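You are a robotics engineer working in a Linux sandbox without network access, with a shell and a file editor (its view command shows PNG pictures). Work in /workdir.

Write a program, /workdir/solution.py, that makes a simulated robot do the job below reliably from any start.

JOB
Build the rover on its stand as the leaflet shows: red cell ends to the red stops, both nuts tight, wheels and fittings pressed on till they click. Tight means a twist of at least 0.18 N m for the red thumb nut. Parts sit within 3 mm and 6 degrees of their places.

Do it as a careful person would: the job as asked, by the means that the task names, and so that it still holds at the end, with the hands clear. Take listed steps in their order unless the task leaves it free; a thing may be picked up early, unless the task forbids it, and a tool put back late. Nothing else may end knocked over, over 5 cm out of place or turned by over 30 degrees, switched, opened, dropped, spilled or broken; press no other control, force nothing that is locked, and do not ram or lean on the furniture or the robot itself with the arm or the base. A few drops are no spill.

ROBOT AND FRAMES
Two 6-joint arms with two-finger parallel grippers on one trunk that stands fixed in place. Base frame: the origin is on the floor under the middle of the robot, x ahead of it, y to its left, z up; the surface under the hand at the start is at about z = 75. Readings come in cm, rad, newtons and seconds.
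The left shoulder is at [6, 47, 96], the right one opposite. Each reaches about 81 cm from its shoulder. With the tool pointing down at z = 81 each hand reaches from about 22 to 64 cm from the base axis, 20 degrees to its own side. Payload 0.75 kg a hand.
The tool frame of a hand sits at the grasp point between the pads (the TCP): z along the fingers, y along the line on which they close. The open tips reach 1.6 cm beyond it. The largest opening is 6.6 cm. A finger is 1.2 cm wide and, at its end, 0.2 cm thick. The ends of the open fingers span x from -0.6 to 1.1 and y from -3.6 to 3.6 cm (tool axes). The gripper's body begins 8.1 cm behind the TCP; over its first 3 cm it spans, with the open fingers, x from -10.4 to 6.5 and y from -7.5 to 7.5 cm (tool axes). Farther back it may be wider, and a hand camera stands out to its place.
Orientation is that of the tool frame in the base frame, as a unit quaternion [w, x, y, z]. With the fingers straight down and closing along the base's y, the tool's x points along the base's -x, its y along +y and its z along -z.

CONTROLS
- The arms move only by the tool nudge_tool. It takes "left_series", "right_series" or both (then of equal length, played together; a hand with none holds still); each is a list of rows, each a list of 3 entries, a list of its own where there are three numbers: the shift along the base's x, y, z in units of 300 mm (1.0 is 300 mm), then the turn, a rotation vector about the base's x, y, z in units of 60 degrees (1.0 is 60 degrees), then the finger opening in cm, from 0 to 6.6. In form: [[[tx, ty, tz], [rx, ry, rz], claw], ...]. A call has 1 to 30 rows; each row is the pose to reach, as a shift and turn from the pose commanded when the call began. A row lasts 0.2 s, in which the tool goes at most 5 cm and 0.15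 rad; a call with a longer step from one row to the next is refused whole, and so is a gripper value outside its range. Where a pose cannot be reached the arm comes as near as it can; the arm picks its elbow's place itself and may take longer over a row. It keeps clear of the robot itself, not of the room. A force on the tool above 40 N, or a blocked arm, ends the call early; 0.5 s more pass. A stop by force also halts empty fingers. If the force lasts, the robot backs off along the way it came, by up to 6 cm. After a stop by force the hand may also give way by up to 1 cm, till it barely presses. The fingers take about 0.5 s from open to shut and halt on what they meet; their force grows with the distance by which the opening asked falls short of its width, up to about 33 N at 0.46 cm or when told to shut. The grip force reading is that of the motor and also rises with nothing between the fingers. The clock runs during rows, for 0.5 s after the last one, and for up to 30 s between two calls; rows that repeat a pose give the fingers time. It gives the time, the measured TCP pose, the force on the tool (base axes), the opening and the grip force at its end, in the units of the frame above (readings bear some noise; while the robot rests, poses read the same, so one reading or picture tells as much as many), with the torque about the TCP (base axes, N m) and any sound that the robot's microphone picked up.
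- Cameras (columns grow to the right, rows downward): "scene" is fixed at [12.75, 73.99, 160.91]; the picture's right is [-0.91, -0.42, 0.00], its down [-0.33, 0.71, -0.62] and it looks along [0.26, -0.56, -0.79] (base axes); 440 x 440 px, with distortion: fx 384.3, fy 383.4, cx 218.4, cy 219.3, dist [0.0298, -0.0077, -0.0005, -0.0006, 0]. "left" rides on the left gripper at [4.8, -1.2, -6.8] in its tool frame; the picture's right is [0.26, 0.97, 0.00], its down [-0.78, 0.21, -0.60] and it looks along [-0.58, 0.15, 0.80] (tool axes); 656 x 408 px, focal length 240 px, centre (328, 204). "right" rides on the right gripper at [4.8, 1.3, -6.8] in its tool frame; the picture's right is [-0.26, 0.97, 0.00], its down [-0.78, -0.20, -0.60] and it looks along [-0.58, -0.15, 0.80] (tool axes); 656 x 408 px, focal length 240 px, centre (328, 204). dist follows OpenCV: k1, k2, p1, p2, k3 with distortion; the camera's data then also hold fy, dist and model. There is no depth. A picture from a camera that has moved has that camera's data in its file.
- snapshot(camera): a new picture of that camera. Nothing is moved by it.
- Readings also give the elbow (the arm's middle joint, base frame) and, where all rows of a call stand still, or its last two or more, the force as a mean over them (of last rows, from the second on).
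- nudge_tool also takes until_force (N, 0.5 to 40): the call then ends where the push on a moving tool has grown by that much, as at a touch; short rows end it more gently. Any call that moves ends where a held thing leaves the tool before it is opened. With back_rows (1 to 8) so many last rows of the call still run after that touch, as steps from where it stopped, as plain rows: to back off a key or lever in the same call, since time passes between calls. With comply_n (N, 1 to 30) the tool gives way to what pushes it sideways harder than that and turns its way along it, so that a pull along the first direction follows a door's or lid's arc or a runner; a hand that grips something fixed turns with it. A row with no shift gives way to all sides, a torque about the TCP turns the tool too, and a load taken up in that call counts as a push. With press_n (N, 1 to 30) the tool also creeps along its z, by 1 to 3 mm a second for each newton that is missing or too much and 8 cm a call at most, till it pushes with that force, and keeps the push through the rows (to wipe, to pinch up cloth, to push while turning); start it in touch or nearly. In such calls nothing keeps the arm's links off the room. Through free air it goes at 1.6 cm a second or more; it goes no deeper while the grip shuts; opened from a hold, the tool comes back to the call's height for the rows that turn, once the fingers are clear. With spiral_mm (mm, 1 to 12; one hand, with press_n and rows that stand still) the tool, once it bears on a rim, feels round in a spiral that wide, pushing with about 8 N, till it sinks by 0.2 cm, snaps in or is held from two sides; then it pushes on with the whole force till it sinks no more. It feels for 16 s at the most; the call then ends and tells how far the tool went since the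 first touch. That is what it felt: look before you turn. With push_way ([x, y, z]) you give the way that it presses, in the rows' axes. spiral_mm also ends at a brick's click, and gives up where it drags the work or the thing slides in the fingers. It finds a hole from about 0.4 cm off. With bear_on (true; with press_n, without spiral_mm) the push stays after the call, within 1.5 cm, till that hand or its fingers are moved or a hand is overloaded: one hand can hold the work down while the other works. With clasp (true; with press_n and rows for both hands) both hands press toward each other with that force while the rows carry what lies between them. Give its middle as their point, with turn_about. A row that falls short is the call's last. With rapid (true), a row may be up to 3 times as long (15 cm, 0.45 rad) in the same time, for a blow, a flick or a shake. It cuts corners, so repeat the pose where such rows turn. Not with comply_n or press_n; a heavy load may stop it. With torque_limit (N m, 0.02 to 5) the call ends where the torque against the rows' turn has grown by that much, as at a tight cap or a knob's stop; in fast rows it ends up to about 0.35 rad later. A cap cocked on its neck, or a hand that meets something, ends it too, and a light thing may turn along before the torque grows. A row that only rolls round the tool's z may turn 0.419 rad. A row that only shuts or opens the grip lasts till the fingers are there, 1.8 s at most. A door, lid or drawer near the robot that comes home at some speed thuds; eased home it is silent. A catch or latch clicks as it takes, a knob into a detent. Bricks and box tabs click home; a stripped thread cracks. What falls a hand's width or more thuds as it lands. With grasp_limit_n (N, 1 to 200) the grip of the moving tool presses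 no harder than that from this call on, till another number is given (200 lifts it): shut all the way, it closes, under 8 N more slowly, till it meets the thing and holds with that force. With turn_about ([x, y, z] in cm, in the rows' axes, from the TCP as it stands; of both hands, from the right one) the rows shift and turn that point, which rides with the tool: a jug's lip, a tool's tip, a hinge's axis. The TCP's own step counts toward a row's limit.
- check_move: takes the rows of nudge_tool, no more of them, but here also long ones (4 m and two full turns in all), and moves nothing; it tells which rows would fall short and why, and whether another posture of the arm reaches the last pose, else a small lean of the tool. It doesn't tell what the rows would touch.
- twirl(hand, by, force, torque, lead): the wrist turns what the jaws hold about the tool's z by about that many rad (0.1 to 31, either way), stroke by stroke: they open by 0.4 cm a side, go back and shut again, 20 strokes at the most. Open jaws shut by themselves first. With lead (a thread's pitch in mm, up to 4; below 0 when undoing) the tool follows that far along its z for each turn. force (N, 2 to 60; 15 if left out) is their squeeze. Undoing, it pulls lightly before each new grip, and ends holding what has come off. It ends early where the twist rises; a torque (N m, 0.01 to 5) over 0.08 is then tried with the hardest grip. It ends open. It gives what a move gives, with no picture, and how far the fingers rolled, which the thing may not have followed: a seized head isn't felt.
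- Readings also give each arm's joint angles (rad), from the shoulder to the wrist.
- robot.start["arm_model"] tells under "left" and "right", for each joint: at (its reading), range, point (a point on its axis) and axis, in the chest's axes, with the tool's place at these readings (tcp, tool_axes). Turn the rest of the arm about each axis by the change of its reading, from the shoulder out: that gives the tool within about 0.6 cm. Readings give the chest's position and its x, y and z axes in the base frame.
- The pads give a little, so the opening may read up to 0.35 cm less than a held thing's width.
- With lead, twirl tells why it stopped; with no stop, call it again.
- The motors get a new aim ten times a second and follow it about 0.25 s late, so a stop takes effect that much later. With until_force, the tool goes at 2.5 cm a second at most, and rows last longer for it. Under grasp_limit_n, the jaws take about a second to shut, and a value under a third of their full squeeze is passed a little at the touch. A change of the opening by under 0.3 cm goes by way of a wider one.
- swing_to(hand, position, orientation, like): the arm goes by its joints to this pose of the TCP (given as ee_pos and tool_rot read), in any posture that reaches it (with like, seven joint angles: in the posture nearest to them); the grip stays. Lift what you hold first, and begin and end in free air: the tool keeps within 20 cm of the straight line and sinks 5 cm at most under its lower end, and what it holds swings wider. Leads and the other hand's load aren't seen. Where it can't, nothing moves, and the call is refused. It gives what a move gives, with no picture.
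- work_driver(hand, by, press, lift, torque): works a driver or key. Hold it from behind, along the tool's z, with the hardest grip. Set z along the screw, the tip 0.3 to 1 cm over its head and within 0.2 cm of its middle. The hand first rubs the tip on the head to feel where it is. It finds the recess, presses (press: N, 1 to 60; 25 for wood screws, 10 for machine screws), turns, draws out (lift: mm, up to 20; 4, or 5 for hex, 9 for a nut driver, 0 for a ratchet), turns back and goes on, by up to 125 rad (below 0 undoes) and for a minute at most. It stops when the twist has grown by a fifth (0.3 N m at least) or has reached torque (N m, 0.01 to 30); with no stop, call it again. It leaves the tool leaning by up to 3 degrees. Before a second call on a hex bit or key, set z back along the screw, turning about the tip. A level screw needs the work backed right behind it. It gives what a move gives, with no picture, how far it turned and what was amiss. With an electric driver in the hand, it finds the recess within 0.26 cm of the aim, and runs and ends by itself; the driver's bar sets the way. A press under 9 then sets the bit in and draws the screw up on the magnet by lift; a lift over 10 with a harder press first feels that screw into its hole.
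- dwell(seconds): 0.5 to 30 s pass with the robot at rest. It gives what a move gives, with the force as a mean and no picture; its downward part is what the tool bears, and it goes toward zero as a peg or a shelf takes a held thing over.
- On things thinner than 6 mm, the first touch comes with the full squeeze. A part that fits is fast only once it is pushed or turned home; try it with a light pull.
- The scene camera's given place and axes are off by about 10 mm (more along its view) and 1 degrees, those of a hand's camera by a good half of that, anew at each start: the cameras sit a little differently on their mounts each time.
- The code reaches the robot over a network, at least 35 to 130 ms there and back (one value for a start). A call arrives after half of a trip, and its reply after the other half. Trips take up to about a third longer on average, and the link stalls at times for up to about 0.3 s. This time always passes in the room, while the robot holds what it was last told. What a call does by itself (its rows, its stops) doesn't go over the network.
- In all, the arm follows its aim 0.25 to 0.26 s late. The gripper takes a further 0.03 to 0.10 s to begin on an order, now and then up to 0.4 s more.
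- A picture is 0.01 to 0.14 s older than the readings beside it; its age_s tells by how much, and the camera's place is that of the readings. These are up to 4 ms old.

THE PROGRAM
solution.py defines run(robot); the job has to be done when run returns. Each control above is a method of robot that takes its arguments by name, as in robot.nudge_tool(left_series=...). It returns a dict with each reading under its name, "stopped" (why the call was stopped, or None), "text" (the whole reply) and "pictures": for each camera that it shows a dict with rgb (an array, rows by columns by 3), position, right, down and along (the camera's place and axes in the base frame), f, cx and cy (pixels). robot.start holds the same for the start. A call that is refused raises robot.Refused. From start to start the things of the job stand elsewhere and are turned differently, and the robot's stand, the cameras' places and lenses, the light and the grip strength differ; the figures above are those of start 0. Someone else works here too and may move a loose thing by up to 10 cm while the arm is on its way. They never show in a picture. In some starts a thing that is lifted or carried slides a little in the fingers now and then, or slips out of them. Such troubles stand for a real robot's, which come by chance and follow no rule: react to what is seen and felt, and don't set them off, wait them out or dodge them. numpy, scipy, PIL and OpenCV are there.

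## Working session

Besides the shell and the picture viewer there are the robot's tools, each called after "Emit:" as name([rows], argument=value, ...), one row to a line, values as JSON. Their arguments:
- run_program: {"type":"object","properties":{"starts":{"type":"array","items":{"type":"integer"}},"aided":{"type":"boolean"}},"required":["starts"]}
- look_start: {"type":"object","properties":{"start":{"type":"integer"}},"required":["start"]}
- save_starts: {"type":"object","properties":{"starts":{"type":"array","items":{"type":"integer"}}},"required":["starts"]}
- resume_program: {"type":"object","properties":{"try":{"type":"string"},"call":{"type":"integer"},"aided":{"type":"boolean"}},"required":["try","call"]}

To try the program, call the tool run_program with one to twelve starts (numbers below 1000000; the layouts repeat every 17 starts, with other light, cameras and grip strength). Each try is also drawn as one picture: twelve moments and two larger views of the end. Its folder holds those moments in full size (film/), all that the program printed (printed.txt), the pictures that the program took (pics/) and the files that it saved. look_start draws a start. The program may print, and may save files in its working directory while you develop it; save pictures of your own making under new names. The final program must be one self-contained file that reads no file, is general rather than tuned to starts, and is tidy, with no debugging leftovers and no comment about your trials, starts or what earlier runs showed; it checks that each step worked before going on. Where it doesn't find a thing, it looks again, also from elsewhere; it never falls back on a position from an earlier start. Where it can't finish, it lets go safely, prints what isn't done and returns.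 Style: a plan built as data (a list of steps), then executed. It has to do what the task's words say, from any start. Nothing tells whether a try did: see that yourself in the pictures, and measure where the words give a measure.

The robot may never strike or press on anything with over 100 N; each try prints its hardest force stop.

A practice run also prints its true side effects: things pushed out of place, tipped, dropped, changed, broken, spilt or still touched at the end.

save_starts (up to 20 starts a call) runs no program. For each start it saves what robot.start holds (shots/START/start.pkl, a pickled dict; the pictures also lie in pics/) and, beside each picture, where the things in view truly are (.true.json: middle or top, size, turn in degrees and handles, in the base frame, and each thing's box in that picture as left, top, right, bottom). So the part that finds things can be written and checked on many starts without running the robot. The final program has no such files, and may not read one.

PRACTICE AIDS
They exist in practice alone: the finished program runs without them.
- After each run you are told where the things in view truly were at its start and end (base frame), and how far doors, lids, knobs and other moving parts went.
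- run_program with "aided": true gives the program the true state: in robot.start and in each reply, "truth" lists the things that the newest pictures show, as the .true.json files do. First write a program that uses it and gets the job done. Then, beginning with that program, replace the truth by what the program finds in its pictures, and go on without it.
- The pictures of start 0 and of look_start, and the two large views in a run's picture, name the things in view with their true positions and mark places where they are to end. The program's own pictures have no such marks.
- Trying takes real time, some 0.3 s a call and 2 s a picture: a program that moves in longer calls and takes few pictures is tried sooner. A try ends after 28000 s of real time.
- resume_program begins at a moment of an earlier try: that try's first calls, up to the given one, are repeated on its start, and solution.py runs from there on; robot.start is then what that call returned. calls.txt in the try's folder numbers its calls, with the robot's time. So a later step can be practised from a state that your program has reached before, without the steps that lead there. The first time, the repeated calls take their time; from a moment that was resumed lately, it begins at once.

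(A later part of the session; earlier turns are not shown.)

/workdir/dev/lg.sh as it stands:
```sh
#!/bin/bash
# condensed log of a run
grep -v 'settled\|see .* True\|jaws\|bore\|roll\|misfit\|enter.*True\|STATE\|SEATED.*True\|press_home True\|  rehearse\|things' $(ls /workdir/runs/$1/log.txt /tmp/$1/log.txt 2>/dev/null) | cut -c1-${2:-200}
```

```bash
cd /workdir; L=runs/031_start47/log.txt; awk -F'[][ ]' '$2>=527 && $2<=545' $L | cut -c1-130 | uniq; echo; awk -F'[][ ]' '$2>=741 && $2<=935' $L | cut -c1-150 | uniq | grep -v "see \(deck\|chassis\|motor\|cell\|nut\|wheel\|stand\|board\|sensor\|bumper\|lidar\)" | head -70
```

```text
[527 750s]   see deck True q1.15 sh0.68 n320 d [-0.02 -0.    0.  ] [-0.3  0.2  0.2]
[527 750s]   see nut False q0.51 sh1.00 n113 d [0. 0. 0.] [0. 0. 0.]
[527 750s]   see nut True q0.59 sh1.00 n103 d [ 0.03 -0.02 -0.01] [-0.6  0.4  2. ]
[529 751s]   see deck True q1.14 sh0.65 n333 d [-0.01 -0.   -0.02] [-0.1  0.   0.1]
[529 751s]   see nut True q0.55 sh1.00 n105 d [-0.02  0.    0.01] [-0.4 -0.4  1.1]
[537 759s]   settled [ 0.04 -0.05  0.01] [-0.3  0.1  0. ] F [2.4 0.  0.1]
[538 760s]   bore [ 0.07  0.02 -0.02] [ 0.2  0.4 -0. ] F [-0.1 -0.6  1.9] gap 2.47
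[539 760s]   see deck True q1.11 sh0.63 n342 d [-0.05 -0.04 -0.  ] [-0.2  0.   0.3]
[539 760s]   see nut False q0.38 sh1.00 n103 d [0. 0. 0.] [0. 0. 0.]
[539 760s]   see nut False q0.38 sh1.00 n104 d [0. 0. 0.] [0. 0. 0.]
[539 760s]   see nut False q0.38 sh1.00 n103 d [0. 0. 0.] [0. 0. 0.]
[539 760s] TROUBLE fit the right nut the nut isn't seen in the fingers check_hold < enter < <genexpr> < mount
[542 762s]   see nut False q0.47 sh1.00 n104 d [0. 0. 0.] [0. 0. 0.]
[542 762s]   see nut False q0.45 sh1.00 n102 d [0. 0. 0.] [0. 0. 0.]
[542 762s]   see nut False q0.47 sh1.00 n103 d [0. 0. 0.] [0. 0. 0.]
[542 762s]   see nut True q0.47 sh1.00 n104 d [ 0.01 -0.    0.02] [-0.1 -0.8  0.5]
[545 767s]   see deck True q1.14 sh0.69 n299 d [-0.04  0.03  0.02] [-0.1  0.   0.2]
[545 767s]   see nut False q0.51 sh1.00 n104 d [0. 0. 0.] [0. 0. 0.]
[545 767s]   see nut True q0.59 sh1.00 n102 d [ 0.05 -0.01  0.03] [-0.8 -0.4  2.2]

[741 1092s]   misfit 0.04 0.05 1.1 off seat [0.05 0.05 0.04] [-0.9  0.6  0.3]
[741 1092s] SEATED board True off seat [0.05 0.05 0.04] [-0.9  0.6  0.3]
[741 1092s] STATE fit the antenna
[741 1092s] route antenna [ 35.72 -11.31  79.73] left grip 6 lean 30 relay None
[744 1102s]   see antenna True q1.21 sh1.00 n27 d [ 0.07 -0.51  0.11] [-5.   0.1  8.3]
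[746 1104s]   see antenna True q1.18 sh1.00 n34 d [ 0.06 -0.09 -0.1 ] [-0.9  0.2  1.3]
[748 1106s]   settled [0.01 0.04 0.04] [ 0.  -0.   0.1] F [ 3.3 -4.9 -2.1]
[752 1110s]   settled [ 0.01 -0.05  0.07] [0.2 0.1 0.1] F [ 2.7 -6.  -2.3]
[753 1111s]   jaws left (0,) gap 1.1
[756 1117s]   see antenna True q1.19 sh1.00 n25 d [ 0.15 -0.08 -0.12] [-3.1 -0.6  5.4]
[758 1119s]   see antenna False q1.13 sh1.00 n24 d [0. 0. 0.] [0. 0. 0.]
[758 1119s]   see antenna True q1.14 sh1.00 n25 d [ 0.01 -0.   -0.02] [-0.3  0.   0.4]
[760 1120s]   see antenna False q1.14 sh1.00 n24 d [0. 0. 0.] [0. 0. 0.]
[760 1120s] TROUBLE fit the antenna the antenna isn't seen in the fingers check_hold < enter < <genexpr> < mount
[763 1122s]   see antenna False q1.18 sh1.00 n23 d [0. 0. 0.] [0. 0. 0.]
[763 1122s]   see antenna False q1.20 sh1.00 n23 d [0. 0. 0.] [0. 0. 0.]
[763 1122s]   see antenna False q1.18 sh1.00 n23 d [0. 0. 0.] [0. 0. 0.]
[766 1130s]   bore [-0.54 -0.11 -0.67] [ 0.2  0.4 -0.3] F [-0.8  4.6  6.6] gap 1.09
[767 1130s]   jaws left (2.8,) gap 2.82
[773 1141s] relocate antenna False [ 35.59 -11.29  79.94]
[775 1145s] relocate antenna False [ 35.58 -11.3   79.94]
[777 1149s] relocate antenna False [ 35.59 -11.3   79.94]
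[779 1152s] relocate antenna False [ 35.59 -11.3   79.94]
[781 1155s] relocate antenna False [ 35.59 -11.3   79.94]
[841 1289s] TROUBLE fit the antenna the antenna isn't where it was recover < fetch < mount
[847 1300s] route antenna [ 35.12 -20.88  76.34] right grip 16 lean 30 relay [43.58  6.6  76.05]
[849 1306s]   see antenna True q0.72 sh1.00 n83 d [-0.17  0.06 -0.51] [-16.1  -5.1 -11.6]
[851 1308s]   see antenna True q0.72 sh1.00 n85 d [ 0.11  0.04 -0.34] [ 4.4 -0.7  3.4]
[854 1311s]   settled [0.01 0.06 0.05] [-0.1 -0.4  0.3] F [-0.8 -1.  -0.6]
[857 1314s]   settled [-0.12 -0.02 -0.01] [ 0.3  0.2 -0.1] F [ 2.3  0.4 -1.6]
[858 1315s]   jaws right (0,) gap 0.0
[859 1316s]   jaws right (2.8,) gap 2.81
[860 1317s] TROUBLE fit the antenna the fingers missed the antenna take < fetch < mount
[863 1320s]   jaws right (5.4,) gap 5.41
[866 1322s] route antenna [ 34.74 -20.91  77.37] right grip 22 lean 24 relay None
[868 1324s] relocate antenna False [ 34.74 -20.91  77.37]
[870 1330s] relocate antenna False [ 34.74 -20.91  77.37]
[872 1333s] relocate antenna False [ 34.74 -20.91  77.37]
[874 1337s] relocate antenna False [ 34.74 -20.91  77.37]
[876 1340s] relocate antenna False [ 34.74 -20.91  77.37]
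[878 1343s] relocate antenna False [ 34.74 -20.91  77.37]
[880 1345s] TROUBLE fit the antenna the antenna isn't where it was recover < take < fetch < mount
[883 1348s]   jaws right (6.57,) gap 6.57
[886 1350s] route antenna [ 35.26 -20.81  75.97] right grip 15 lean 33 relay [43.58  6.6  76.05]
[888 1356s]   see antenna False q0.62 sh1.00 n83 d [0. 0. 0.] [0. 0. 0.]
[888 1356s] relocate antenna False [ 35.26 -20.81  75.97]
[890 1362s] relocate antenna False [ 35.26 -20.81  75.97]
[892 1366s] relocate antenna False [ 35.26 -20.81  75.97]
[894 1370s] relocate antenna False [ 35.26 -20.81  75.97]
[896 1373s] relocate antenna False [ 35.26 -20.81  75.97]
[898 1376s] relocate antenna False [ 35.26 -20.81  75.97]
[900 1378s] TROUBLE fit the antenna the antenna isn't where it was recover < take < fetch < mount
[903 1381s]   jaws right (6.57,) gap 6.57
[906 1383s] route antenna [ 35.15 -20.85  76.26] right grip 18 lean 15 relay [43.48 -2.99 76.05]
[908 1386s]   see antenna False q0.55 sh1.00 n78 d [0. 0. 0.] [0. 0. 0.]
[908 1386s] relocate antenna False [ 35.15 -20.85  76.26]
[910 1389s] relocate antenna True [ 34.82 -20.75  77.2 ]
[910 1389s] route antenna [ 34.82 -20.75  77.2 ] right grip 18 lean 13 relay [43.48 -2.99 76.05]
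[912 1393s]   see antenna True q0.72 sh1.00 n83 d [ 0.53 -0.01 -0.28] [-3.7 12.9  3.9]
[912 1393s] route antenna [ 34.55 -20.7   78.31] right grip 22 lean 16 relay None
[915 1400s]   see antenna True q0.75 sh1.00 n82 d [0.14 0.06 0.23] [-1.9 -1.1 -2. ]
[917 1401s]   see antenna True q0.63 sh1.00 n83 d [0.06 0.02 0.15] [-1.4 -0.2 -1.1]
[918 1402s]   settled [-0.08  0.05  0.2 ] [ 0.2  0.  -0.3] F [-0.1  0.2  1.5]
[923 1408s]   settled [ 0.06 -0.02  0.04] [-0.1 -0.  -0.3] F [-0.6  0.1  1.3]
[924 1409s]   jaws right (0,) gap 0.01
[925 1410s]   jaws right (2.5,) gap 2.51
[926 1411s] TROUBLE fit the antenna the fingers missed the antenna take < fetch < mount
[929 1413s]   jaws right (5.4,) gap 5.39
[935 1426s] END real 2055s
```

```bash
cd /workdir; python dev/show.py 031_start47 539:nut 746 760 773 849 917
```

```text
(no output)
```

View /workdir/v.png

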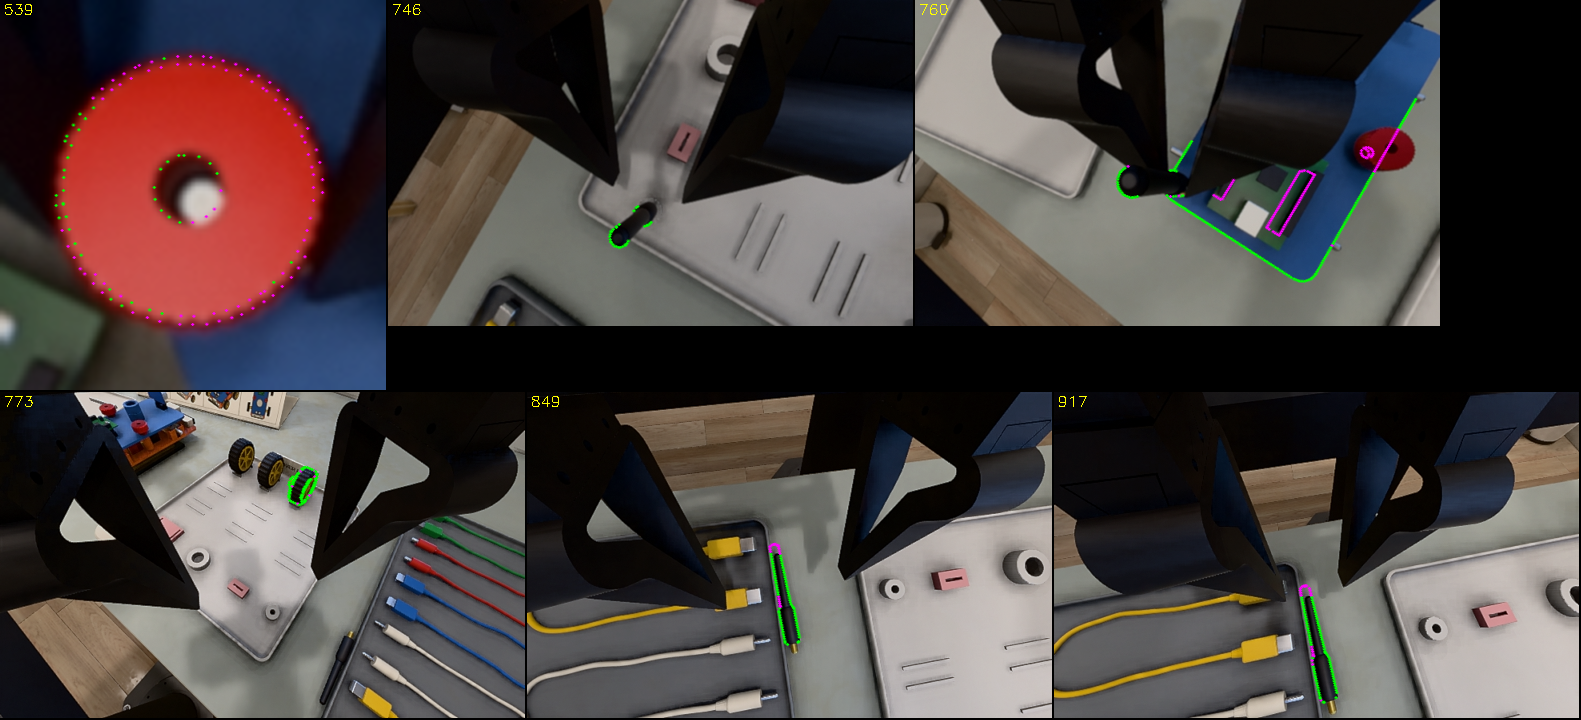

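```bash
cd /workdir; sed -n 1,235p src/c_vision.py
```

```text
# ---------------------------------------------------------------- seeing

class Lens:
    """A pinhole camera at some pose."""

    def __init__(self, camera, f=240.0, middle=(328, 328), shape=(656, 656)):
        self.camera, self.f, self.middle = camera, f, np.array(middle) - 0.5
        self.height, self.width = shape
        self.blockers = []

    def project(self, points):
        camera = self.camera.astype(points.dtype)
        local = (points - camera[:3, 3]) @ camera[:3, :3]
        return local[..., :2] * (self.f / np.maximum(local[..., 2:], 0.3)) + self.middle.astype(points.dtype)

    def rays(self, pixels):
        flat = (np.asarray(pixels, float) - self.middle) / self.f
        return unit(np.concatenate([flat, np.ones_like(flat[..., :1])], -1)) @ self.camera[:3, :3].T

    def inside(self, pixels, margin=2):
        u, v = pixels[..., 0], pixels[..., 1]
        return (u >= margin) & (v >= margin) & (u < self.width - margin) & (v < self.height - margin)


class View(Lens):
    """One picture of a hand camera, with how well each pixel suits each material."""

    def __init__(self, picture, camera, gain=(1, 1, 1)):
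        super().__init__(camera, float(picture["f"]), (picture["cx"], picture["cy"]), picture["rgb"].shape[:2])
        self.rgb = picture["rgb"] * np.float32(gain)
        self.soft = cv2.GaussianBlur(self.rgb, (0, 0), 0.7)
        hue, saturation, value = cv2.split(cv2.cvtColor(self.soft, cv2.COLOR_RGB2HSV))
        saturation = saturation * value / (value + 12)
        suits = [ramp(saturation, 0.6 * least, 1.1 * least)
                 * ramp(np.abs((hue - middle + 180) % 360 - 180), 1.5 * spread, 0.7 * spread)
                 for middle, spread, least in HUES.values()]
        grey = ramp(saturation, 0.45, 0.25)
        suits += [ramp(value, 105, 50), ramp(value, 150, 100), grey * ramp(value, 45, 95),
                  *[(0.3 + 0.7 * ramp(saturation, 0.65, 0.45)) * (0.3 + 0.7 * ramp(value, 25, 55))] * 2, np.ones_like(value), np.ones_like(value)]
        self.suits, self.mask = np.array(suits, np.float32), np.zeros(value.shape, bool)

    def spot(self, pixels):
        at = (pixels + 0.5).astype(np.int32)
        return at[..., 1].clip(0, self.height - 1), at[..., 0].clip(0, self.width - 1)

    def suit(self, materials, pixels):
        return self.suits[(materials, *self.spot(pixels))]

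    def block(self, solids):
        """Notes the hand's own parts, which hide some of the picture."""
        self.blockers = solids
        coarse = np.stack(np.meshgrid(np.arange(2, self.width, 4), np.arange(2, self.height, 4)), -1)
        mask = cast(solids, self.camera[:3, 3], self.rays(coarse.reshape(-1, 2)))[1] >= 0
        mask = cv2.dilate(mask.reshape(coarse.shape[:2]).astype(np.uint8), np.ones((3, 3), np.uint8))
        self.mask = cv2.resize(mask, (self.width, self.height), interpolation=cv2.INTER_NEAREST) > 0

    def cover(self, solids):
        """A mask of the pixels that some solids take up."""
        mask = np.zeros(self.mask.shape, np.uint8)
        for solid in solids:
            if ((solid.corners - self.camera[:3, 3]) @ self.camera[:3, 2]).min() > 1:
                cv2.fillConvexPoly(mask, cv2.convexHull(np.int32(self.project(solid.corners).round())), 1)
        return mask > 0

    def open(self, pixels):
        return self.inside(pixels) & ~self.mask[self.spot(pixels)]

    def colours(self, pixels):
        pixels = pixels.astype(np.float32)
        return cv2.remap(self.rgb, pixels[..., 0], pixels[..., 1], cv2.INTER_LINEAR, borderMode=cv2.BORDER_REPLICATE)

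    def edges(self):
        """For a narrow and a wide tolerance and eight directions, how clear an edge runs near each pixel."""
        dx, dy = (cv2.Sobel(self.soft, -1, *order) / 8 for order in ((1, 0), (0, 1)))
        xx, yy, xy = (dx * dx).sum(2), (dy * dy).sum(2), (dx * dy).sum(2)
        along = np.arctan2(2 * xy, xx - yy) / 2 + PI / 2
        contrast = (xx + yy) / (3.5 + 0.05 * cv2.erode(self.soft.max(2), np.ones((3, 3)))) ** 2
        strength = contrast / (1 + contrast) * ramp((xx + yy) / cv2.dilate(xx + yy + 1, np.ones((3, 3))), 0.4, 0.8)
        narrow, wide, disc = [], [], cv2.getStructuringElement(cv2.MORPH_ELLIPSE, (5, 5))
        for k in range(8):
            fitting = (strength * ramp(np.abs(wrap(2 * along - k * PI / 4)), 1.15, 0.55)).astype(np.float32)
            narrow.append(cv2.blur(cv2.dilate(fitting, disc), (3, 3)))
            wide.append(cv2.blur(cv2.dilate(narrow[-1], disc), (5, 5)))
        maps = np.array([narrow, wide])
        return maps - 0.6 * maps.min(1, keepdims=True)


class Outline:
    """Points on those edges of some solids that a view should show, and what lies on their two sides."""

    def __init__(self, view, solids, others=(), spacing=4.0, most=500):
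        eye = view.camera[:3, 3]
        lines = [s.outlines(eye) for s in solids] + [h.outlines(eye, True) for s in solids for h in s.holes]
        owners = list(range(len(solids))) + [i for i, s in enumerate(solids) for _ in s.holes]
        owner = np.repeat(owners, [len(a) for a in lines])
        lines = np.concatenate(lines)
        ends = view.project(lines)
        lengths = np.minimum(np.linalg.norm(ends[:, 1] - ends[:, 0], axis=1), 500)
        total = np.cumsum(lengths)
        marks = np.arange(1, total[-1], max(np.clip(total[-1] / 120, 1.5, spacing), total[-1] / (3 * most)))
        line = np.searchsorted(total, marks)
        share = ((total[line] - marks) / lengths[line])[:, None]
        points = lines[line, 0] * share + lines[line, 1] * (1 - share)
        pixels = view.project(points)
        keep = view.inside(pixels, 3) & ((points - eye) @ view.camera[:3, 2] > 1)
        points, pixels, line = points[keep], pixels[keep], line[keep]
        tangent = unit(lines[line, 1] - lines[line, 0])
        along = unit(view.project(points + 0.01 * tangent) - pixels)
        normal = along[:, ::-1] * [1, -1]
        scene = list(solids) + list(others) + view.blockers
        rays = view.rays(np.concatenate([pixels - 1.2 * normal, pixels + 1.2 * normal, pixels]))
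        depth, index, facing = (a.reshape(3, len(points), *a.shape[1:]) for a in cast(scene, eye, rays))
        distance = np.linalg.norm(points - eye, axis=1)
        slack = 0.1 + 0.025 * distance
        material = np.array([CODE[s.material] for s in scene] + [OPEN])[index[:2]]
        for hole in (hole for solid in solids for hole in solid.holes):
            material[hole.distance(eye + rays[:2 * len(points)] * np.minimum(depth[:2], 999).reshape(-1, 1)).reshape(2, -1) < 0.001] = CODE[hole.material]
        front = depth[:2] < distance + slack
        shown = (depth[2] > distance - 0.05) & (depth[:2] > distance - slack).all(0)
        shown &= (front & (index[:2] >= 0) & (index[:2] < len(solids))).any(0)
        unlike = material[0] != material[1]
        crease = ((facing[0] * facing[1]).sum(1) < 0.8) | (front[0] != front[1])
        dark = np.isin(material, (CODE["black"], CODE["slate"])).all(0)
        keep = shown & (unlike | crease) & ~dark & (material != CODE["faint"]).all(0)
        if len(scene) > len(solids):
            fringe = view.rays(np.concatenate([pixels - 3.5 * normal, pixels + 3.5 * normal]))
            keep &= (cast(scene[len(solids):], eye, fringe)[0].reshape(2, -1) > distance - 2 * slack).all(0)
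        self.view, self.count = view, int(keep.sum())
        self.points, self.pixels, self.normal = points[keep], pixels[keep], normal[keep]
        self.tangent, self.share, self.line, self.owner = tangent[keep], share, line[keep], owner[line[keep]]
        self.material = material[:, keep]
        self.weight = np.where(unlike[keep], 1.0, 0.4)
        self.blur = np.hypot(1, 0.04 * view.f / distance[keep, None])

    def slopes(self, origin):
        """How many pixels each point moves across its edge for a small step of the body about origin."""
        axes, eye = self.view.camera[:3, :3], self.view.camera[:3, 3]
        local = (self.points - eye) @ axes
        across = (self.normal * local[:, :2]).sum(1) / local[:, 2]
        gradient = (np.c_[self.normal, -across] * (self.view.f / local[:, 2:])) @ axes.T
        return np.c_[gradient, np.cross(self.points - origin, gradient)]

    def evidence(self, reach):
        """Strength (0 to 1) and exact offset of the picture's edges at each whole pixel across the outline."""
        offsets = np.arange(-reach - 2, reach + 3)
        spots = self.pixels[:, None] + offsets[:, None] * self.normal[:, None]
        along = (self.normal[:, ::-1] * [1, -1])[:, None]
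        rows = [self.view.colours(spots + k * along) for k in (-1.2, 0, 1.2)]
        colours = sum(rows) / 3
        change = np.linalg.norm(colours[:, 2:] - colours[:, :-2], axis=2) / 2
        sideways = np.linalg.norm(rows[2] - rows[0], axis=2)[:, 2:-2] / 2.4
        before, here, after = change[:, :-2], change[:, 1:-1], change[:, 2:]
        peak = (here >= before) & (here > after)
        exact = offsets[2:-2] + peak * 0.5 * (before - after) / np.minimum(before - 2 * here + after, -1e-3)
        light = np.minimum(colours[:, :-4].max(2), colours[:, 4:].max(2))
        contrast = (here / (3.5 + 0.05 * light)) ** 2
        strength = peak * contrast / (1 + contrast) * ramp(sideways / (here + 1e-3), 0.9, 0.4)
        first, second = (self.view.suit(material[:, None], spots) for material in self.material)
        polarity = first[:, :-4] - first[:, 4:] + second[:, 4:] - second[:, :-4]
        needed = (DISTINCT[self.material].max(0) * (self.material[0] != self.material[1]))[:, None]
        strength *= (0.2 + 0.8 * first[:, :-4]) * (0.2 + 0.8 * second[:, 4:]) * (1 - needed * ramp(polarity, 0.35, 0))
        return strength * self.view.inside(spots[:, 2:-2], 1), exact


class Fit:
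    """A pose found in pictures: score is the share of the outline that was seen where it should be."""

    def __init__(self, where, score=0.0, count=0, information=None):
        self.pose, self.score, self.count = where, score, count
        self.information = np.zeros((6, 6)) if information is None else information


def spread(place, angle):
    """A covariance of a step from its standard deviations in cm and degrees."""
    return np.diag(np.r_[np.ones(3) * place, np.ones(3) * angle * DEG] ** 2)


def match(strength, exact, predicted, width):
    """Soft choice of an edge for each outline point: its weight and its offset."""
    chance = strength * np.exp(-0.5 * ((exact - predicted[:, None]) / width) ** 2)
    total = chance.sum(1)
    return total / (total + 0.12), (chance * exact).sum(1) / (total + 1e-9), chance.max(1)


def agreement(matched, weight, normal):
    """The share of an outline that is matched, with extra weight on the direction in which it is least so."""
    angles = np.arange(6) * PI / 6
    facing = weight[:, None] * (normal @ np.array([np.cos(angles), np.sin(angles)])) ** 6
    mean = matched @ weight / weight.sum()
    return 0.65 * mean + 0.35 * ((matched @ facing + mean) / (facing.sum(0) + 2)).min()


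def fit(views, solids, guess, covariance, others=(), rounds=3, tries=1500, riders=()):
    """Fits a body's edges to the pictures, from a guess of known covariance; others and riders may hide them."""
    random = np.random.default_rng(0)
    prior, where, result = np.linalg.inv(covariance), guess, Fit(guess)
    root = np.linalg.cholesky(covariance)
    for number in range(rounds):
        body = placed(solids, where)
        outlines = [o for o in (Outline(view, body, [*others, *placed(riders, where)]) for view in views) if o.count > 3]
        if sum(o.count for o in outlines) < 12:
            return Fit(guess)
        slopes = np.concatenate([o.slopes(where[:3, 3]) for o in outlines])
        weight, normal, blur = (np.concatenate(a) for a in zip(*((o.weight, o.normal, o.blur) for o in outlines)))
        doubt = np.sqrt(((slopes @ root) ** 2).sum(1).mean())
        reach = int(np.clip(2.5 * doubt * 0.45 ** number, 4, 26))
        strength, exact = (np.concatenate(a) for a in zip(*(o.evidence(reach) for o in outlines)))
        so_far = step_between(guess, where)
        trust = min(1.0, 60 / weight.sum())
        starts, widths = [np.zeros(6)], (2.0, 1.4, 1.0, 0.8, 0.7, 0.7)
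        if reach > 4 and tries:
            draws = random.normal(size=(tries, 6)) * random.choice([0.5, 1, 1.3], (tries, 1)) @ root.T * 0.45 ** number
            width = max(1.5, reach / 8)
            table = cv2.GaussianBlur(np.pad(strength, ((0, 0), (8, 8))), (17, 1), width) * width * 2.5
            table = np.minimum(table, 1) * weight[:, None]
            some = random.permutation(len(weight))[:150]
            column = np.rint(draws @ slopes[some].T).astype(int).clip(-reach - 8, reach + 8) + reach + 8
            starts += list(draws[np.argsort(-table[some, column].sum(1))[:6 if number == 0 else 2]])
            widths = (1.5 * width, 1.5 * width, width) + widths
        best = None
        for step in starts:
            for width in widths:
                sure, offset, _ = match(strength, exact, slopes @ step, np.maximum(width, 0.7 * blur))
                weighted = slopes * (sure * weight * trust / (0.5 * width) ** 2)[:, None]
                information = weighted.T @ slopes
                step = np.linalg.solve(information + prior, weighted.T @ offset - prior @ so_far)
            score = agreement(match(strength, exact, slopes @ step, blur)[2], weight, normal)
            merit = score - 0.004 * (step + so_far) @ prior @ (step + so_far)
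            if best is None or merit > best[0]:
                best = merit, score, step, information
        where = moved(where, best[2])
        result = Fit(where, best[1], len(weight), best[3])
```

```bash
cd /workdir; cat dev/redo.py; python dev/show.py 031_start47 917:antenna 917:antenna. 539:nut. 760:antenna.
```

```text
# helpers: load a saved state, redo fits on recorded pictures
exec(open('/workdir/dev/show.py').read().split("if __name__")[0])
class Unp(pickle.Unpickler):
    def persistent_load(s,p): return {'kind':lambda:KINDS[p[1]],'grip':lambda:GRIPS[KINDS[p[1][0]]][p[1][1]],'robot':lambda:None,'none':lambda:None,'class':lambda:globals()[p[1]]}[p[0]]()
def state(run,c): return Unp(open(f'/workdir/runs/{run}/state_{c}.pkl','rb')).load()
def fits(run): return pickle.load(open(f'/workdir/runs/{run}/fits.pkl','rb'))
def fitted(run,c,name): v=getview(run,c); return [v.camera@f[3] for f in fits(run) if f[0]==v.call and f[1]==name][-1]
```

View /workdir/v.png

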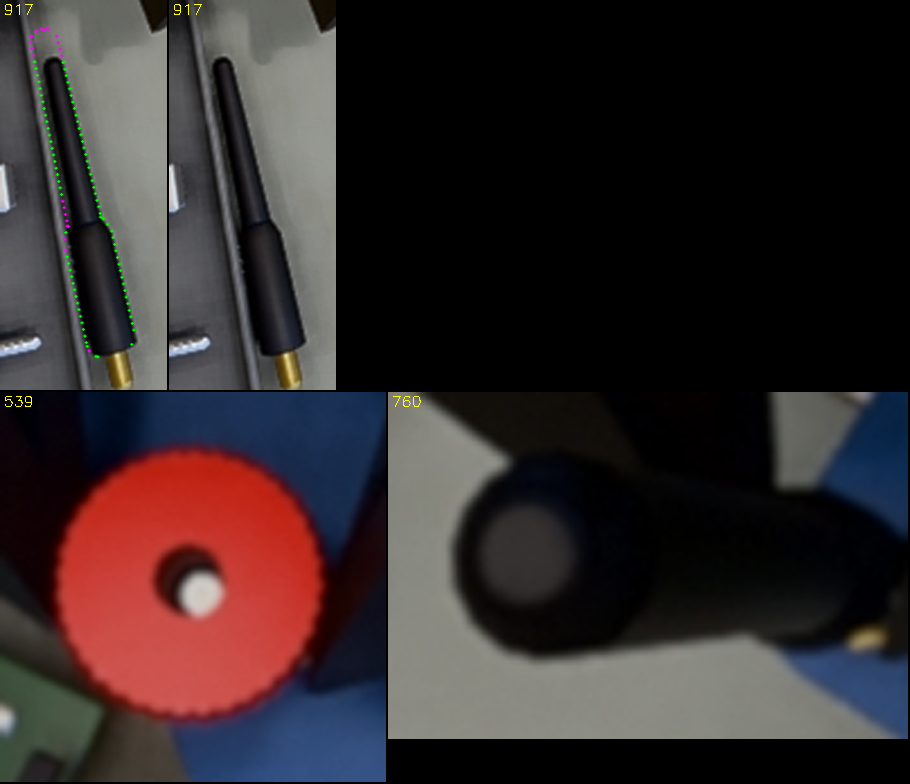

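```bash
cd /workdir; dev/lg.sh 031_start40 170 | grep -v "see \|enter" | head -30; grep rehearse runs/031_start40/log.txt | cut -c1-260 | tail -4; L=runs/031_start38/log.txt; awk -F'[][ ]' '$2>=813 && $2<=848' $L | cut -c1-130 | uniq | grep -v "settled"; python dev/show.py 031_start38 825 828 836 838
```

```text
[28 63s] burden 17.3 [54.89 16.66] 80
[28 63s] burden 23.4 [54.89 16.66] -100
[28 63s] burden 1.3 [51.49 18.77] 100
[28 63s] burden 0.9 [51.49 18.77] -80
[28 63s] burden 2.2 [50.89 16.79] 100
[28 63s] burden 1.0 [50.89 16.79] -80
[28 63s] burden 2.7 [53.   20.19] 100
[28 63s] burden 1.4 [53.   20.19] -80
[28 63s] route stand [54.89 16.66 76.81] left grip 5 lean 8 relay None
[71 140s] drawn [ 0.05  0.03 -0.07 -0.    0.01  0.03] [-3.45  2.08  0.07] 18
[71 140s] route chassis [47.06 51.68 77.49] left grip 6 lean 0 relay None
[150 216s] route motor [42.69 -5.4  76.58] left grip 5 lean 23 relay None
[198 271s] route motor [48.06 -5.37 76.66] left grip 5 lean 30 relay None
[286 353s] route motor [ 42.72 -14.68  76.65] left grip 8 lean 39 relay None
[380 439s] route motor [ 48.1  -14.76  76.61] right grip 0 lean 14 relay [42.67 -7.19 76.69]
[396 467s] route motor [42.84 -3.71 76.77] left grip 2 lean 22 relay None
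[426 508s] route cell [ 42.87 -24.02  75.96] right grip 0 lean 5 relay [42.71 -1.34 76.35]
[444 535s] route cell [42.95 -4.43 76.31] left grip 5 lean 22 relay None
[479 581s] route cell [ 48.25 -23.8   76.21] right grip 1 lean 10 relay [42.67 -7.84 76.35]
[496 611s] route cell [42.76 -4.71 76.22] left grip 2 lean 20 relay None
[538 662s] route bumper [45.07 62.3  76.44] left grip 4 lean 14 relay None
[540 672s] relocate bumper False [45.07 62.3  76.44]
[542 678s] relocate bumper True [44.98 62.27 75.61]
[542 678s] TROUBLE fit the bumper no grip takes the bumper to its place route < fetch < mount
[546 686s] TROUBLE fit the bumper no grip takes the bumper to its place route < fetch < mount
[550 690s] TROUBLE fit the bumper no grip takes the bumper to its place route < fetch < mount
[554 695s] TROUBLE fit the bumper no grip takes the bumper to its place route < fetch < mount
[558 700s] TROUBLE fit the bumper no grip takes the bumper to its place route < fetch < mount
[562 704s] TROUBLE fit the bumper no grip takes the bumper to its place route < fetch < mount
[568 714s] END real 915s
[28 63s]   rehearse sensor g3.3 h0.0; wheel g3.4 h0.0
[28 63s]   rehearse 
[28 63s]   rehearse 
[538 662s]   rehearse 
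[813 1179s]   see deck True q0.83 sh0.54 n281 d [0.01 0.03 0.02] [ 0.  -0.1  0.2]
[813 1179s]   see board True q0.96 sh1.00 n286 d [ 0.01 -0.02  0.02] [-0.  -0.6  0.3]
[813 1179s]   misfit 0.04 0.10 1.0 off seat [-0.07  0.04  0.04] [-0.3  1.  -0.2]
[813 1179s] SEATED board True off seat [-0.07  0.04  0.04] [-0.3  1.  -0.2]
[813 1179s] STATE fit the antenna
[813 1179s] route antenna [ 40.38 -21.46  79.46] right grip 22 lean 55 relay None
[815 1185s]   see antenna True q1.07 sh1.00 n83 d [-0.27  0.29  0.07] [-1.4  1.1 -0.9]
[817 1186s]   see antenna True q0.87 sh1.00 n92 d [-0.05  0.02 -0.01] [-0.8  0.1 -0.6]
[820 1190s]   jaws right (0,) gap 0.62
[824 1198s]   see antenna True q0.90 sh0.99 n80 d [-0.11  0.01 -0.04] [ 1.4 -0.6  0.5]
[824 1198s] route antenna [35.73  0.06 94.32] left grip 10 lean 42 relay None
[826 1202s]   see antenna True q1.11 sh0.97 n41 d [-0.11 -0.    0.13] [ 0.7  0.5 -1. ]
[828 1204s]   see antenna False q1.10 sh0.95 n21 d [0. 0. 0.] [0. 0. 0.]
[828 1204s]   see antenna False q1.08 sh0.95 n21 d [0. 0. 0.] [0. 0. 0.]
[828 1204s] TROUBLE fit the antenna the antenna isn't seen in the other hand take < hand_over < mount
[831 1206s]   see antenna True q0.84 sh0.99 n82 d [-0.01  0.   -0.02] [ 1.2 -0.2  0.9]
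[834 1212s]   see antenna True q0.70 sh0.99 n82 d [0.   0.   0.02] [-1.3  0.3 -0.9]
[834 1212s] route antenna [36.1  -0.04 94.39] left grip 13 lean 42 relay None
[836 1217s]   see antenna True q1.03 sh0.98 n34 d [-0.11 -0.04  0.03] [ 0.5 -0.5 -0.3]
[838 1218s]   see antenna True q1.07 sh0.95 n25 d [-0.01 -0.02 -0.02] [-0.3  0.2  0.1]
[841 1222s]   jaws left (0,) gap 1.1
[842 1223s]   jaws right (3,) gap 3.0
[847 1240s]   see deck True q1.24 sh0.68 n471 d [-0.05 -0.03 -0.  ] [-0.4 -0.1  0. ]
[847 1240s]   see antenna True q1.09 sh0.98 n67 d [ 0.04 -0.09 -0.03] [ 2.8 -1.9 -3.8]
```

View /workdir/v.png

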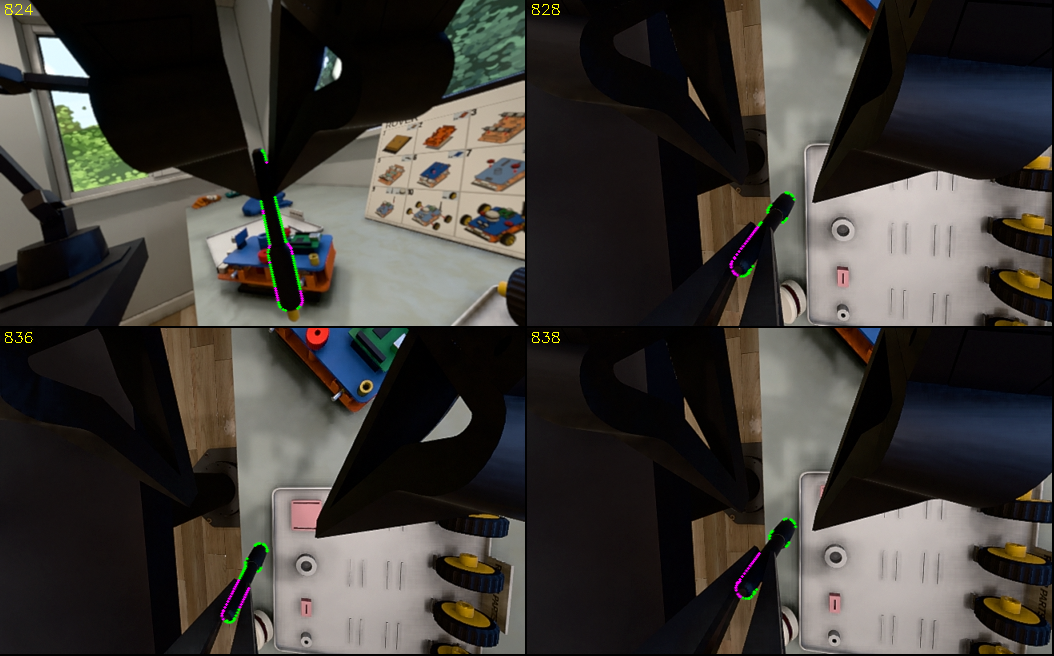

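View /workdir/runs/031_start40/film.png

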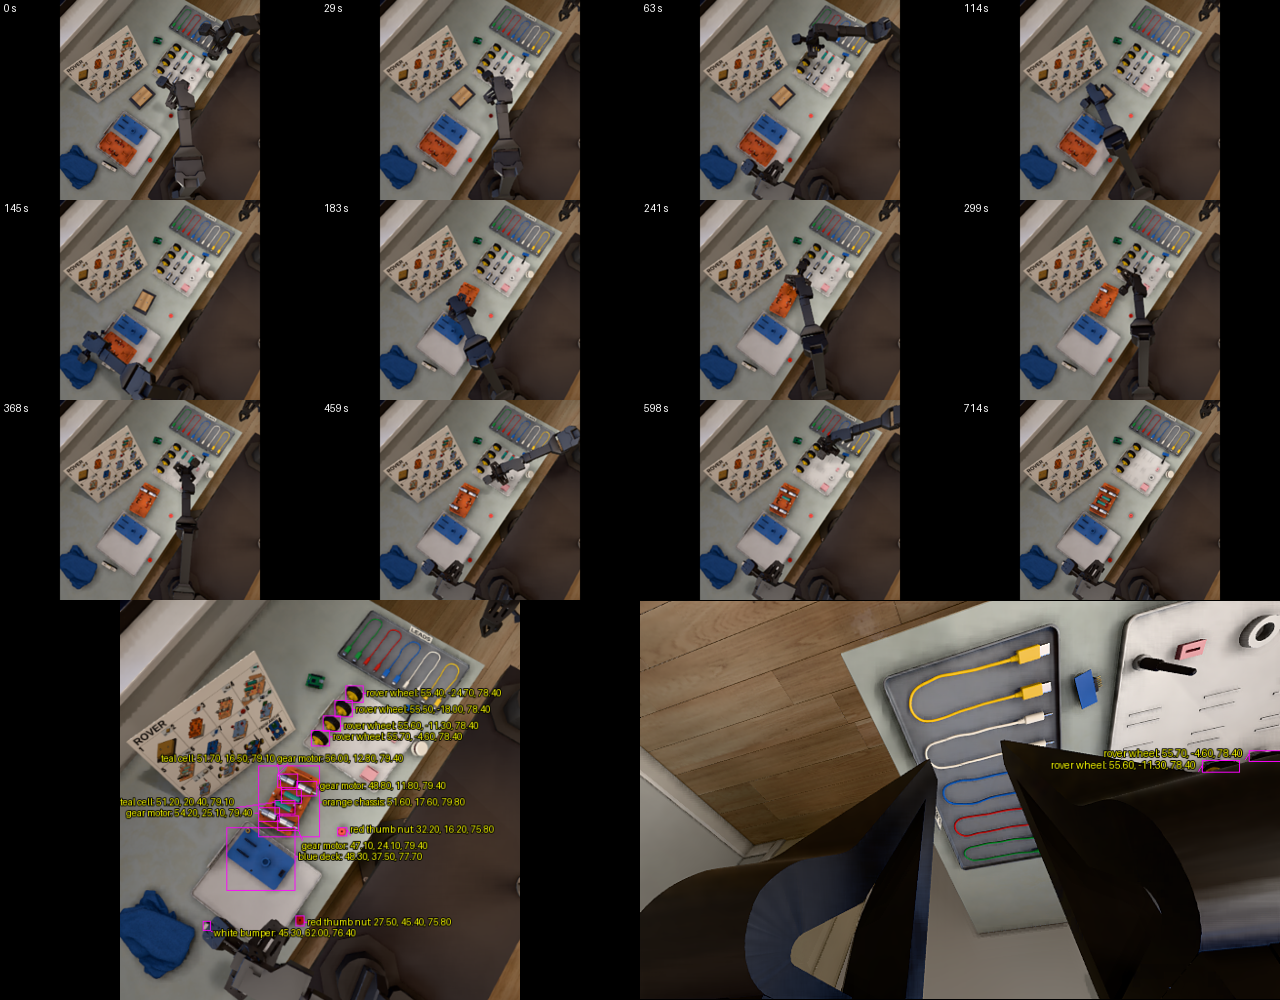

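```bash
cd /workdir; L=runs/031_start40/log.txt; awk -F'[][ ]' '$2>=538 && $2<=542' $L | cut -c1-130 | uniq; python dev/show.py 031_start40 540 542 540:bumper 540:bumper.
```

```text
[538 662s]   see chassis True q1.06 sh0.72 n687 d [-0.02 -0.   -0.02] [-0.1  0.  -0. ]
[538 662s]   see cell True q1.37 sh1.00 n99 d [-0.09 -0.08  0.04] [-0.9 -0.5 -0.2]
[538 662s]   misfit 0.01 0.07 0.3 off seat [0.05 0.05 0.01] [-0.3 -0.  -0. ]
[538 662s] SEATED rear cell True off seat [0.05 0.05 0.01] [-0.3 -0.  -0. ]
[538 662s] STATE make room round the chassis
[538 662s]   rehearse 
[538 662s] STATE fit the bumper
[538 662s] route bumper [45.07 62.3  76.44] left grip 4 lean 14 relay None
[540 672s]   see bumper False q0.49 sh1.00 n178 d [0. 0. 0.] [0. 0. 0.]
[540 672s] relocate bumper False [45.07 62.3  76.44]
[542 678s] relocate bumper True [44.98 62.27 75.61]
[542 678s] TROUBLE fit the bumper no grip takes the bumper to its place route < fetch < mount
```

View /workdir/v.png

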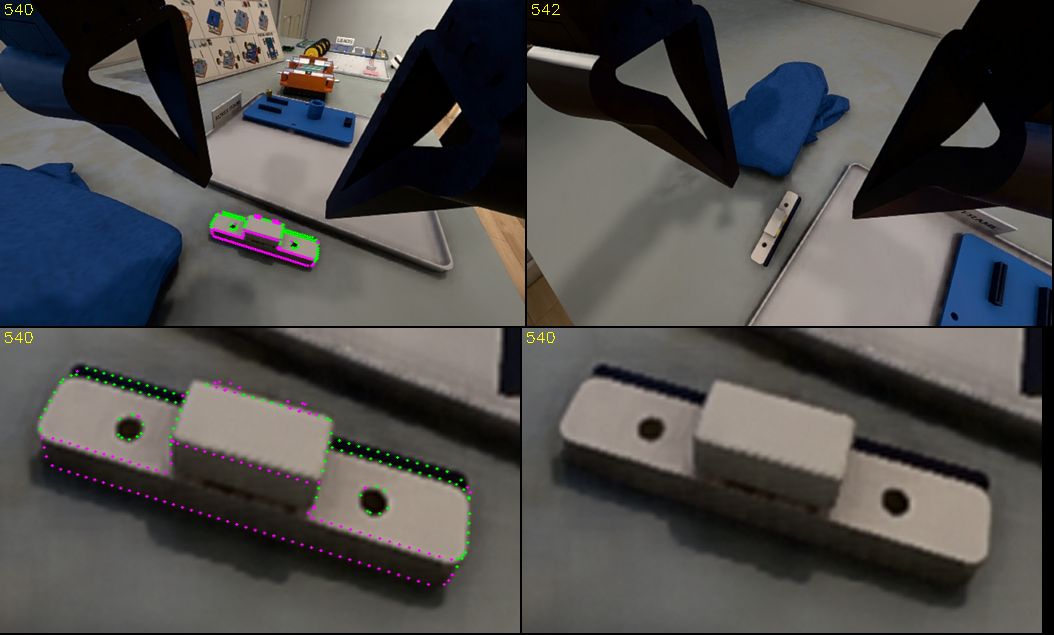

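```bash
cd /workdir; for r in 38 40; do echo == $r; grep "misfit\|enter\|STATE" runs/031_start$r/log.txt | uniq | awk '/STATE/{if(c>2)printf "%s", buf; buf=$0"\n"; c=0; next} /enter/{c++; buf=buf" -> "$NF"\n"; next} {sub(/.*misfit/,""); sub(/off seat/,""); gsub(/  +/," "); buf=buf $0 " |"}' | cut -c1-260; done
```

```text
== 38
[22 58s] STATE fit the chassis
 0.75 0.04 0.5 [-0.01 -0.02 0.75] [-0.2 0.3 -0.2] | 0.74 0.09 0.8 [-0.06 0.02 0.73] [-0.2 0.7 -0.2] | -> False
 0.80 0.11 0.4 [-0.09 0.01 0.8 ] [-0.1 0.4 -0.1] | -> False
 0.77 0.08 0.6 [-0. -0.07 0.77] [-0.4 0.5 -0.2] | -> False
 0.98 0.41 0.6 [-0.37 -0.13 0.97] [-0.1 0.6 -0. ] | -> False
 0.99 0.38 1.0 [-0.21 -0.29 0.97] [-0.2 1. -0. ] | -> False
 0.71 0.07 0.6 [-0.05 0.04 0.7 ] [-0.3 0.5 -0.2] | 0.68 0.07 0.7 [-0.04 0.03 0.67] [-0.2 0.6 -0. ] | -> False
 0.66 0.04 0.4 [ 0.05 -0. 0.65] [-0.1 0.3 -0.2] | 0.24 0.03 0.3 [0.03 0.02 0.24] [-0.1 0.1 -0.3] | -> True
 0.17 0.11 0.3 [0.09 0.07 0.17] [-0.1 0.3 -0.1] |[423 562s] STATE fit the left nut
 0.65 0.05 0.3 [ 0.03 -0.04 0.65] [ 0.1 0.3 -0. ] | -> False
 0.67 0.08 0.2 [-0.05 -0.06 0.67] [-0.2 -0.1 0. ] | -> False
 0.65 0.08 0.4 [ 0.01 -0.08 0.65] [0. 0.4 0. ] | -> False
 0.65 0.09 0.3 [-0.06 -0.06 0.65] [0. 0.3 0. ] | -> False
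 0.66 0.12 0.4 [-0.08 -0.08 0.66] [-0.4 0.1 -0. ] | -> False
 0.65 0.07 0.3 [-0.04 -0.06 0.65] [0.1 0.3 0. ] | -> False
 0.63 0.04 0.2 [ 0. -0.05 0.63] [0.2 0.2 0. ] | -> False
 0.62 0.30 0.8 [-0.27 0.14 0.62] [-0.7 0.3 0. ] | -> True
[759 1123s] STATE fit the board
 0.54 0.17 0.8 [-0.15 -0.03 0.54] [-0.4 0.7 0.3] | -> False
 0.57 0.17 0.7 [-0.16 -0.01 0.57] [-0.1 0.7 -0. ] | -> False
 0.35 0.05 0.6 [-0.01 0.05 0.35] [ 0. 0.6 -0. ] | -> True
 0.04 0.10 1.0 [-0.07 0.04 0.04] [-0.3 1. -0.2] |[898 1300s] STATE fit the front left wheel
 1.00 0.23 0.5 [ 0.21 -0.09 1. ] [ 0.5 0. -0. ] | 0.96 0.21 1.2 [ 0.21 -0.09 0.96] [ 1.1 0.4 -0. ] | -> False
 0.96 0.13 0.5 [ 0.11 -0.07 0.96] [ 0.5 0. -0. ] | 0.81 0.15 0.8 [ 0.13 -0.11 0.81] [ 0.7 0.2 -0. ] | -> False
 0.99 0.28 0.6 [ 0.28 -0.07 0.99] [ 0.6 -0.2 0. ] | 0.97 0.29 0.8 [ 0.28 -0.06 0.97] [0.8 0. 0. ] | -> False
 0.95 0.06 0.2 [-0.01 -0.07 0.95] [0.2 0. 0. ] | 0.89 0.07 0.5 [ 0.01 -0.08 0.89] [ 0.4 -0.2 0. ] | -> False
 0.90 0.18 0.1 [ 0. -0.18 0.9 ] [ 0.1 -0.1 0. ] | 0.55 0.20 0.3 [ 0.05 -0.2 0.55] [ 0.2 -0.2 -0. ] | 0.14 0.20 0.2 [ 0.09 -0.19 0.14] [ 0.2 -0.1 0. ] | -> True
 0.03 0.18 1.1 [ 0.04 -0.21 0.03] [1. 0.3 0. ] |[1065 1512s] STATE fit the rear right wheel
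 0.87 0.12 0.2 [0.12 0.02 0.87] [ 0.2 0.1 -0. ] | 0.77 0.07 0.1 [0.04 0.06 0.77] [-0.1 0.1 0. ] | -> False
 0.97 0.19 0.1 [0.19 0.06 0.97] [-0.1 0.1 -0. ] | 0.80 0.09 0.1 [0.05 0.08 0.8 ] [-0.1 -0.1 -0. ] | -> False
 0.89 0.30 0.1 [0.3 0.04 0.89] [-0.1 -0.1 0. ] | 0.86 0.27 0.4 [0.26 0.05 0.86] [-0.3 -0.2 0. ] | -> False
 0.83 0.06 0.1 [ 0.02 -0.07 0.83] [ 0.1 -0. 0. ] | 0.62 0.07 0.1 [-0.03 -0.07 0.62] [ 0.1 -0.1 -0. ] | 0.13 0.10 0.3 [-0.03 -0.11 0.13] [ 0.2 -0.2 -0. ] | -> True
 -0.17 0.08 1.4 [-0.12 0. -0.17] [ 0. -1.4 -0. ] |
== 40
[71 140s] STATE fit the chassis
 0.82 0.05 0.4 [-0.05 -0.01 0.82] [ 0.2 -0.1 -0.3] | -> False
 0.87 0.04 0.2 [-0.05 0. 0.87] [ 0.2 -0.1 0. ] | -> False
 1.01 0.12 0.4 [0.09 0.05 1.01] [ 0.3 -0.2 -0. ] | -> False
 0.71 0.13 0.4 [-0.09 -0.1 0.71] [ 0.2 -0.3 -0.2] | 0.66 0.17 0.6 [-0.1 -0.16 0.67] [ 0.2 -0.4 -0.4] | -> False
 0.53 0.17 0.1 [-0.09 -0.15 0.53] [0.1 0. 0. ] | 0.26 0.20 0.1 [-0.06 -0.19 0.26] [-0. 0. 0.1] | -> True
 0.23 0.22 0.5 [-0.13 -0.19 0.24] [ 0.2 -0.4 -0.1] |[198 271s] STATE fit the front right motor
 1.53 0.08 0.6 [-0.07 0.04 1.52] [0.6 0. 0.1] | 1.20 0.03 0.4 [-0.03 -0.01 1.2 ] [ 0.3 0. -0.3] | -> False
 1.07 0.12 0.2 [-0.11 -0.03 1.07] [0.1 0. 0.2] | 1.14 0.07 0.4 [-0.06 0.03 1.14] [0.2 0. 0.3] | 0.92 0.11 0.4 [0.02 0.11 0.91] [ 0.4 0. -0.2] | -> False
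 0.93 0.09 0.3 [-0.08 -0.04 0.93] [ 0.1 -0. 0.3] | 1.23 0.12 0.2 [0.03 0.12 1.23] [ 0.1 -0. 0.2] | -> False
 1.33 0.16 0.6 [-0.14 0.06 1.33] [-0. -0. 0.6] | 0.91 0.18 0.3 [-0.17 -0.03 0.91] [-0.1 0. 0.3] | 0.78 0.11 0.2 [-0.09 0.05 0.78] [0.1 0. 0.1] | -> False
 1.21 0.10 0.6 [-0.1 -0.02 1.21] [ 0.5 -0. 0.3] | 1.15 0.06 0.4 [0.06 0. 1.15] [ 0.3 -0. 0.3] | 0.66 0.07 0.3 [-0.05 -0.03 0.66] [-0. 0. 0.3] | 0.19 0.06 0.3 [0.05 0.02 0.18] [ 0.3 -0. -0.1] | -> True
 0.16 0.11 0.3 [0.06 0.09 0.16] [ 0.2 -0. -0.2] |[286 353s] STATE fit the rear left motor
 1.52 0.17 0.3 [-0.08 -0.15 1.52] [-0.2 -0. -0.2] | 1.23 0.26 0.3 [0.21 0.17 1.23] [ 0.3 0. -0.1] | -> False
 1.55 0.09 0.2 [ 0.09 -0.02 1.55] [ 0.1 -0. -0.1] | 1.13 0.04 0.5 [0.01 0.04 1.13] [ 0.3 -0. -0.4] | 0.81 0.13 0.4 [0.11 0.07 0.81] [ 0.1 0. -0.4] | -> False
 1.40 0.16 0.3 [ 0.15 -0.04 1.4 ] [ 0.1 -0. -0.3] | 1.17 0.18 0.2 [ 0.17 -0.06 1.17] [ 0.1 0. -0.1] | 0.77 0.13 0.2 [0.14 0. 0.77] [ 0.1 -0. -0.2] | -> False
 1.56 0.14 0.5 [-0.14 0.02 1.56] [ 0.5 -0. -0.2] | 1.16 0.11 0.3 [-0.07 0.08 1.16] [ 0.2 -0. 0.2] | 0.91 0.11 0.6 [-0.11 0.01 0.91] [0.6 0. 0.1] | -> False
 1.28 0.10 0.1 [ 0.02 -0.1 1.29] [ 0. 0. -0.1] | 1.09 0.15 0.8 [ 0.16 -0.04 1.09] [ 0.5 -0. -0.6] | 0.54 0.10 0.4 [ 0.06 -0.09 0.54] [ 0.1 -0. -0.4] | 0.11 0.08 0.4 [-0.02 -0.08 0.11] [-0.3 -0. 0.3] | -> True
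 -0.03 0.11 0.7 [ 0.07 -0.07 -0.04] [-0.5 -0. 0.4] |
```

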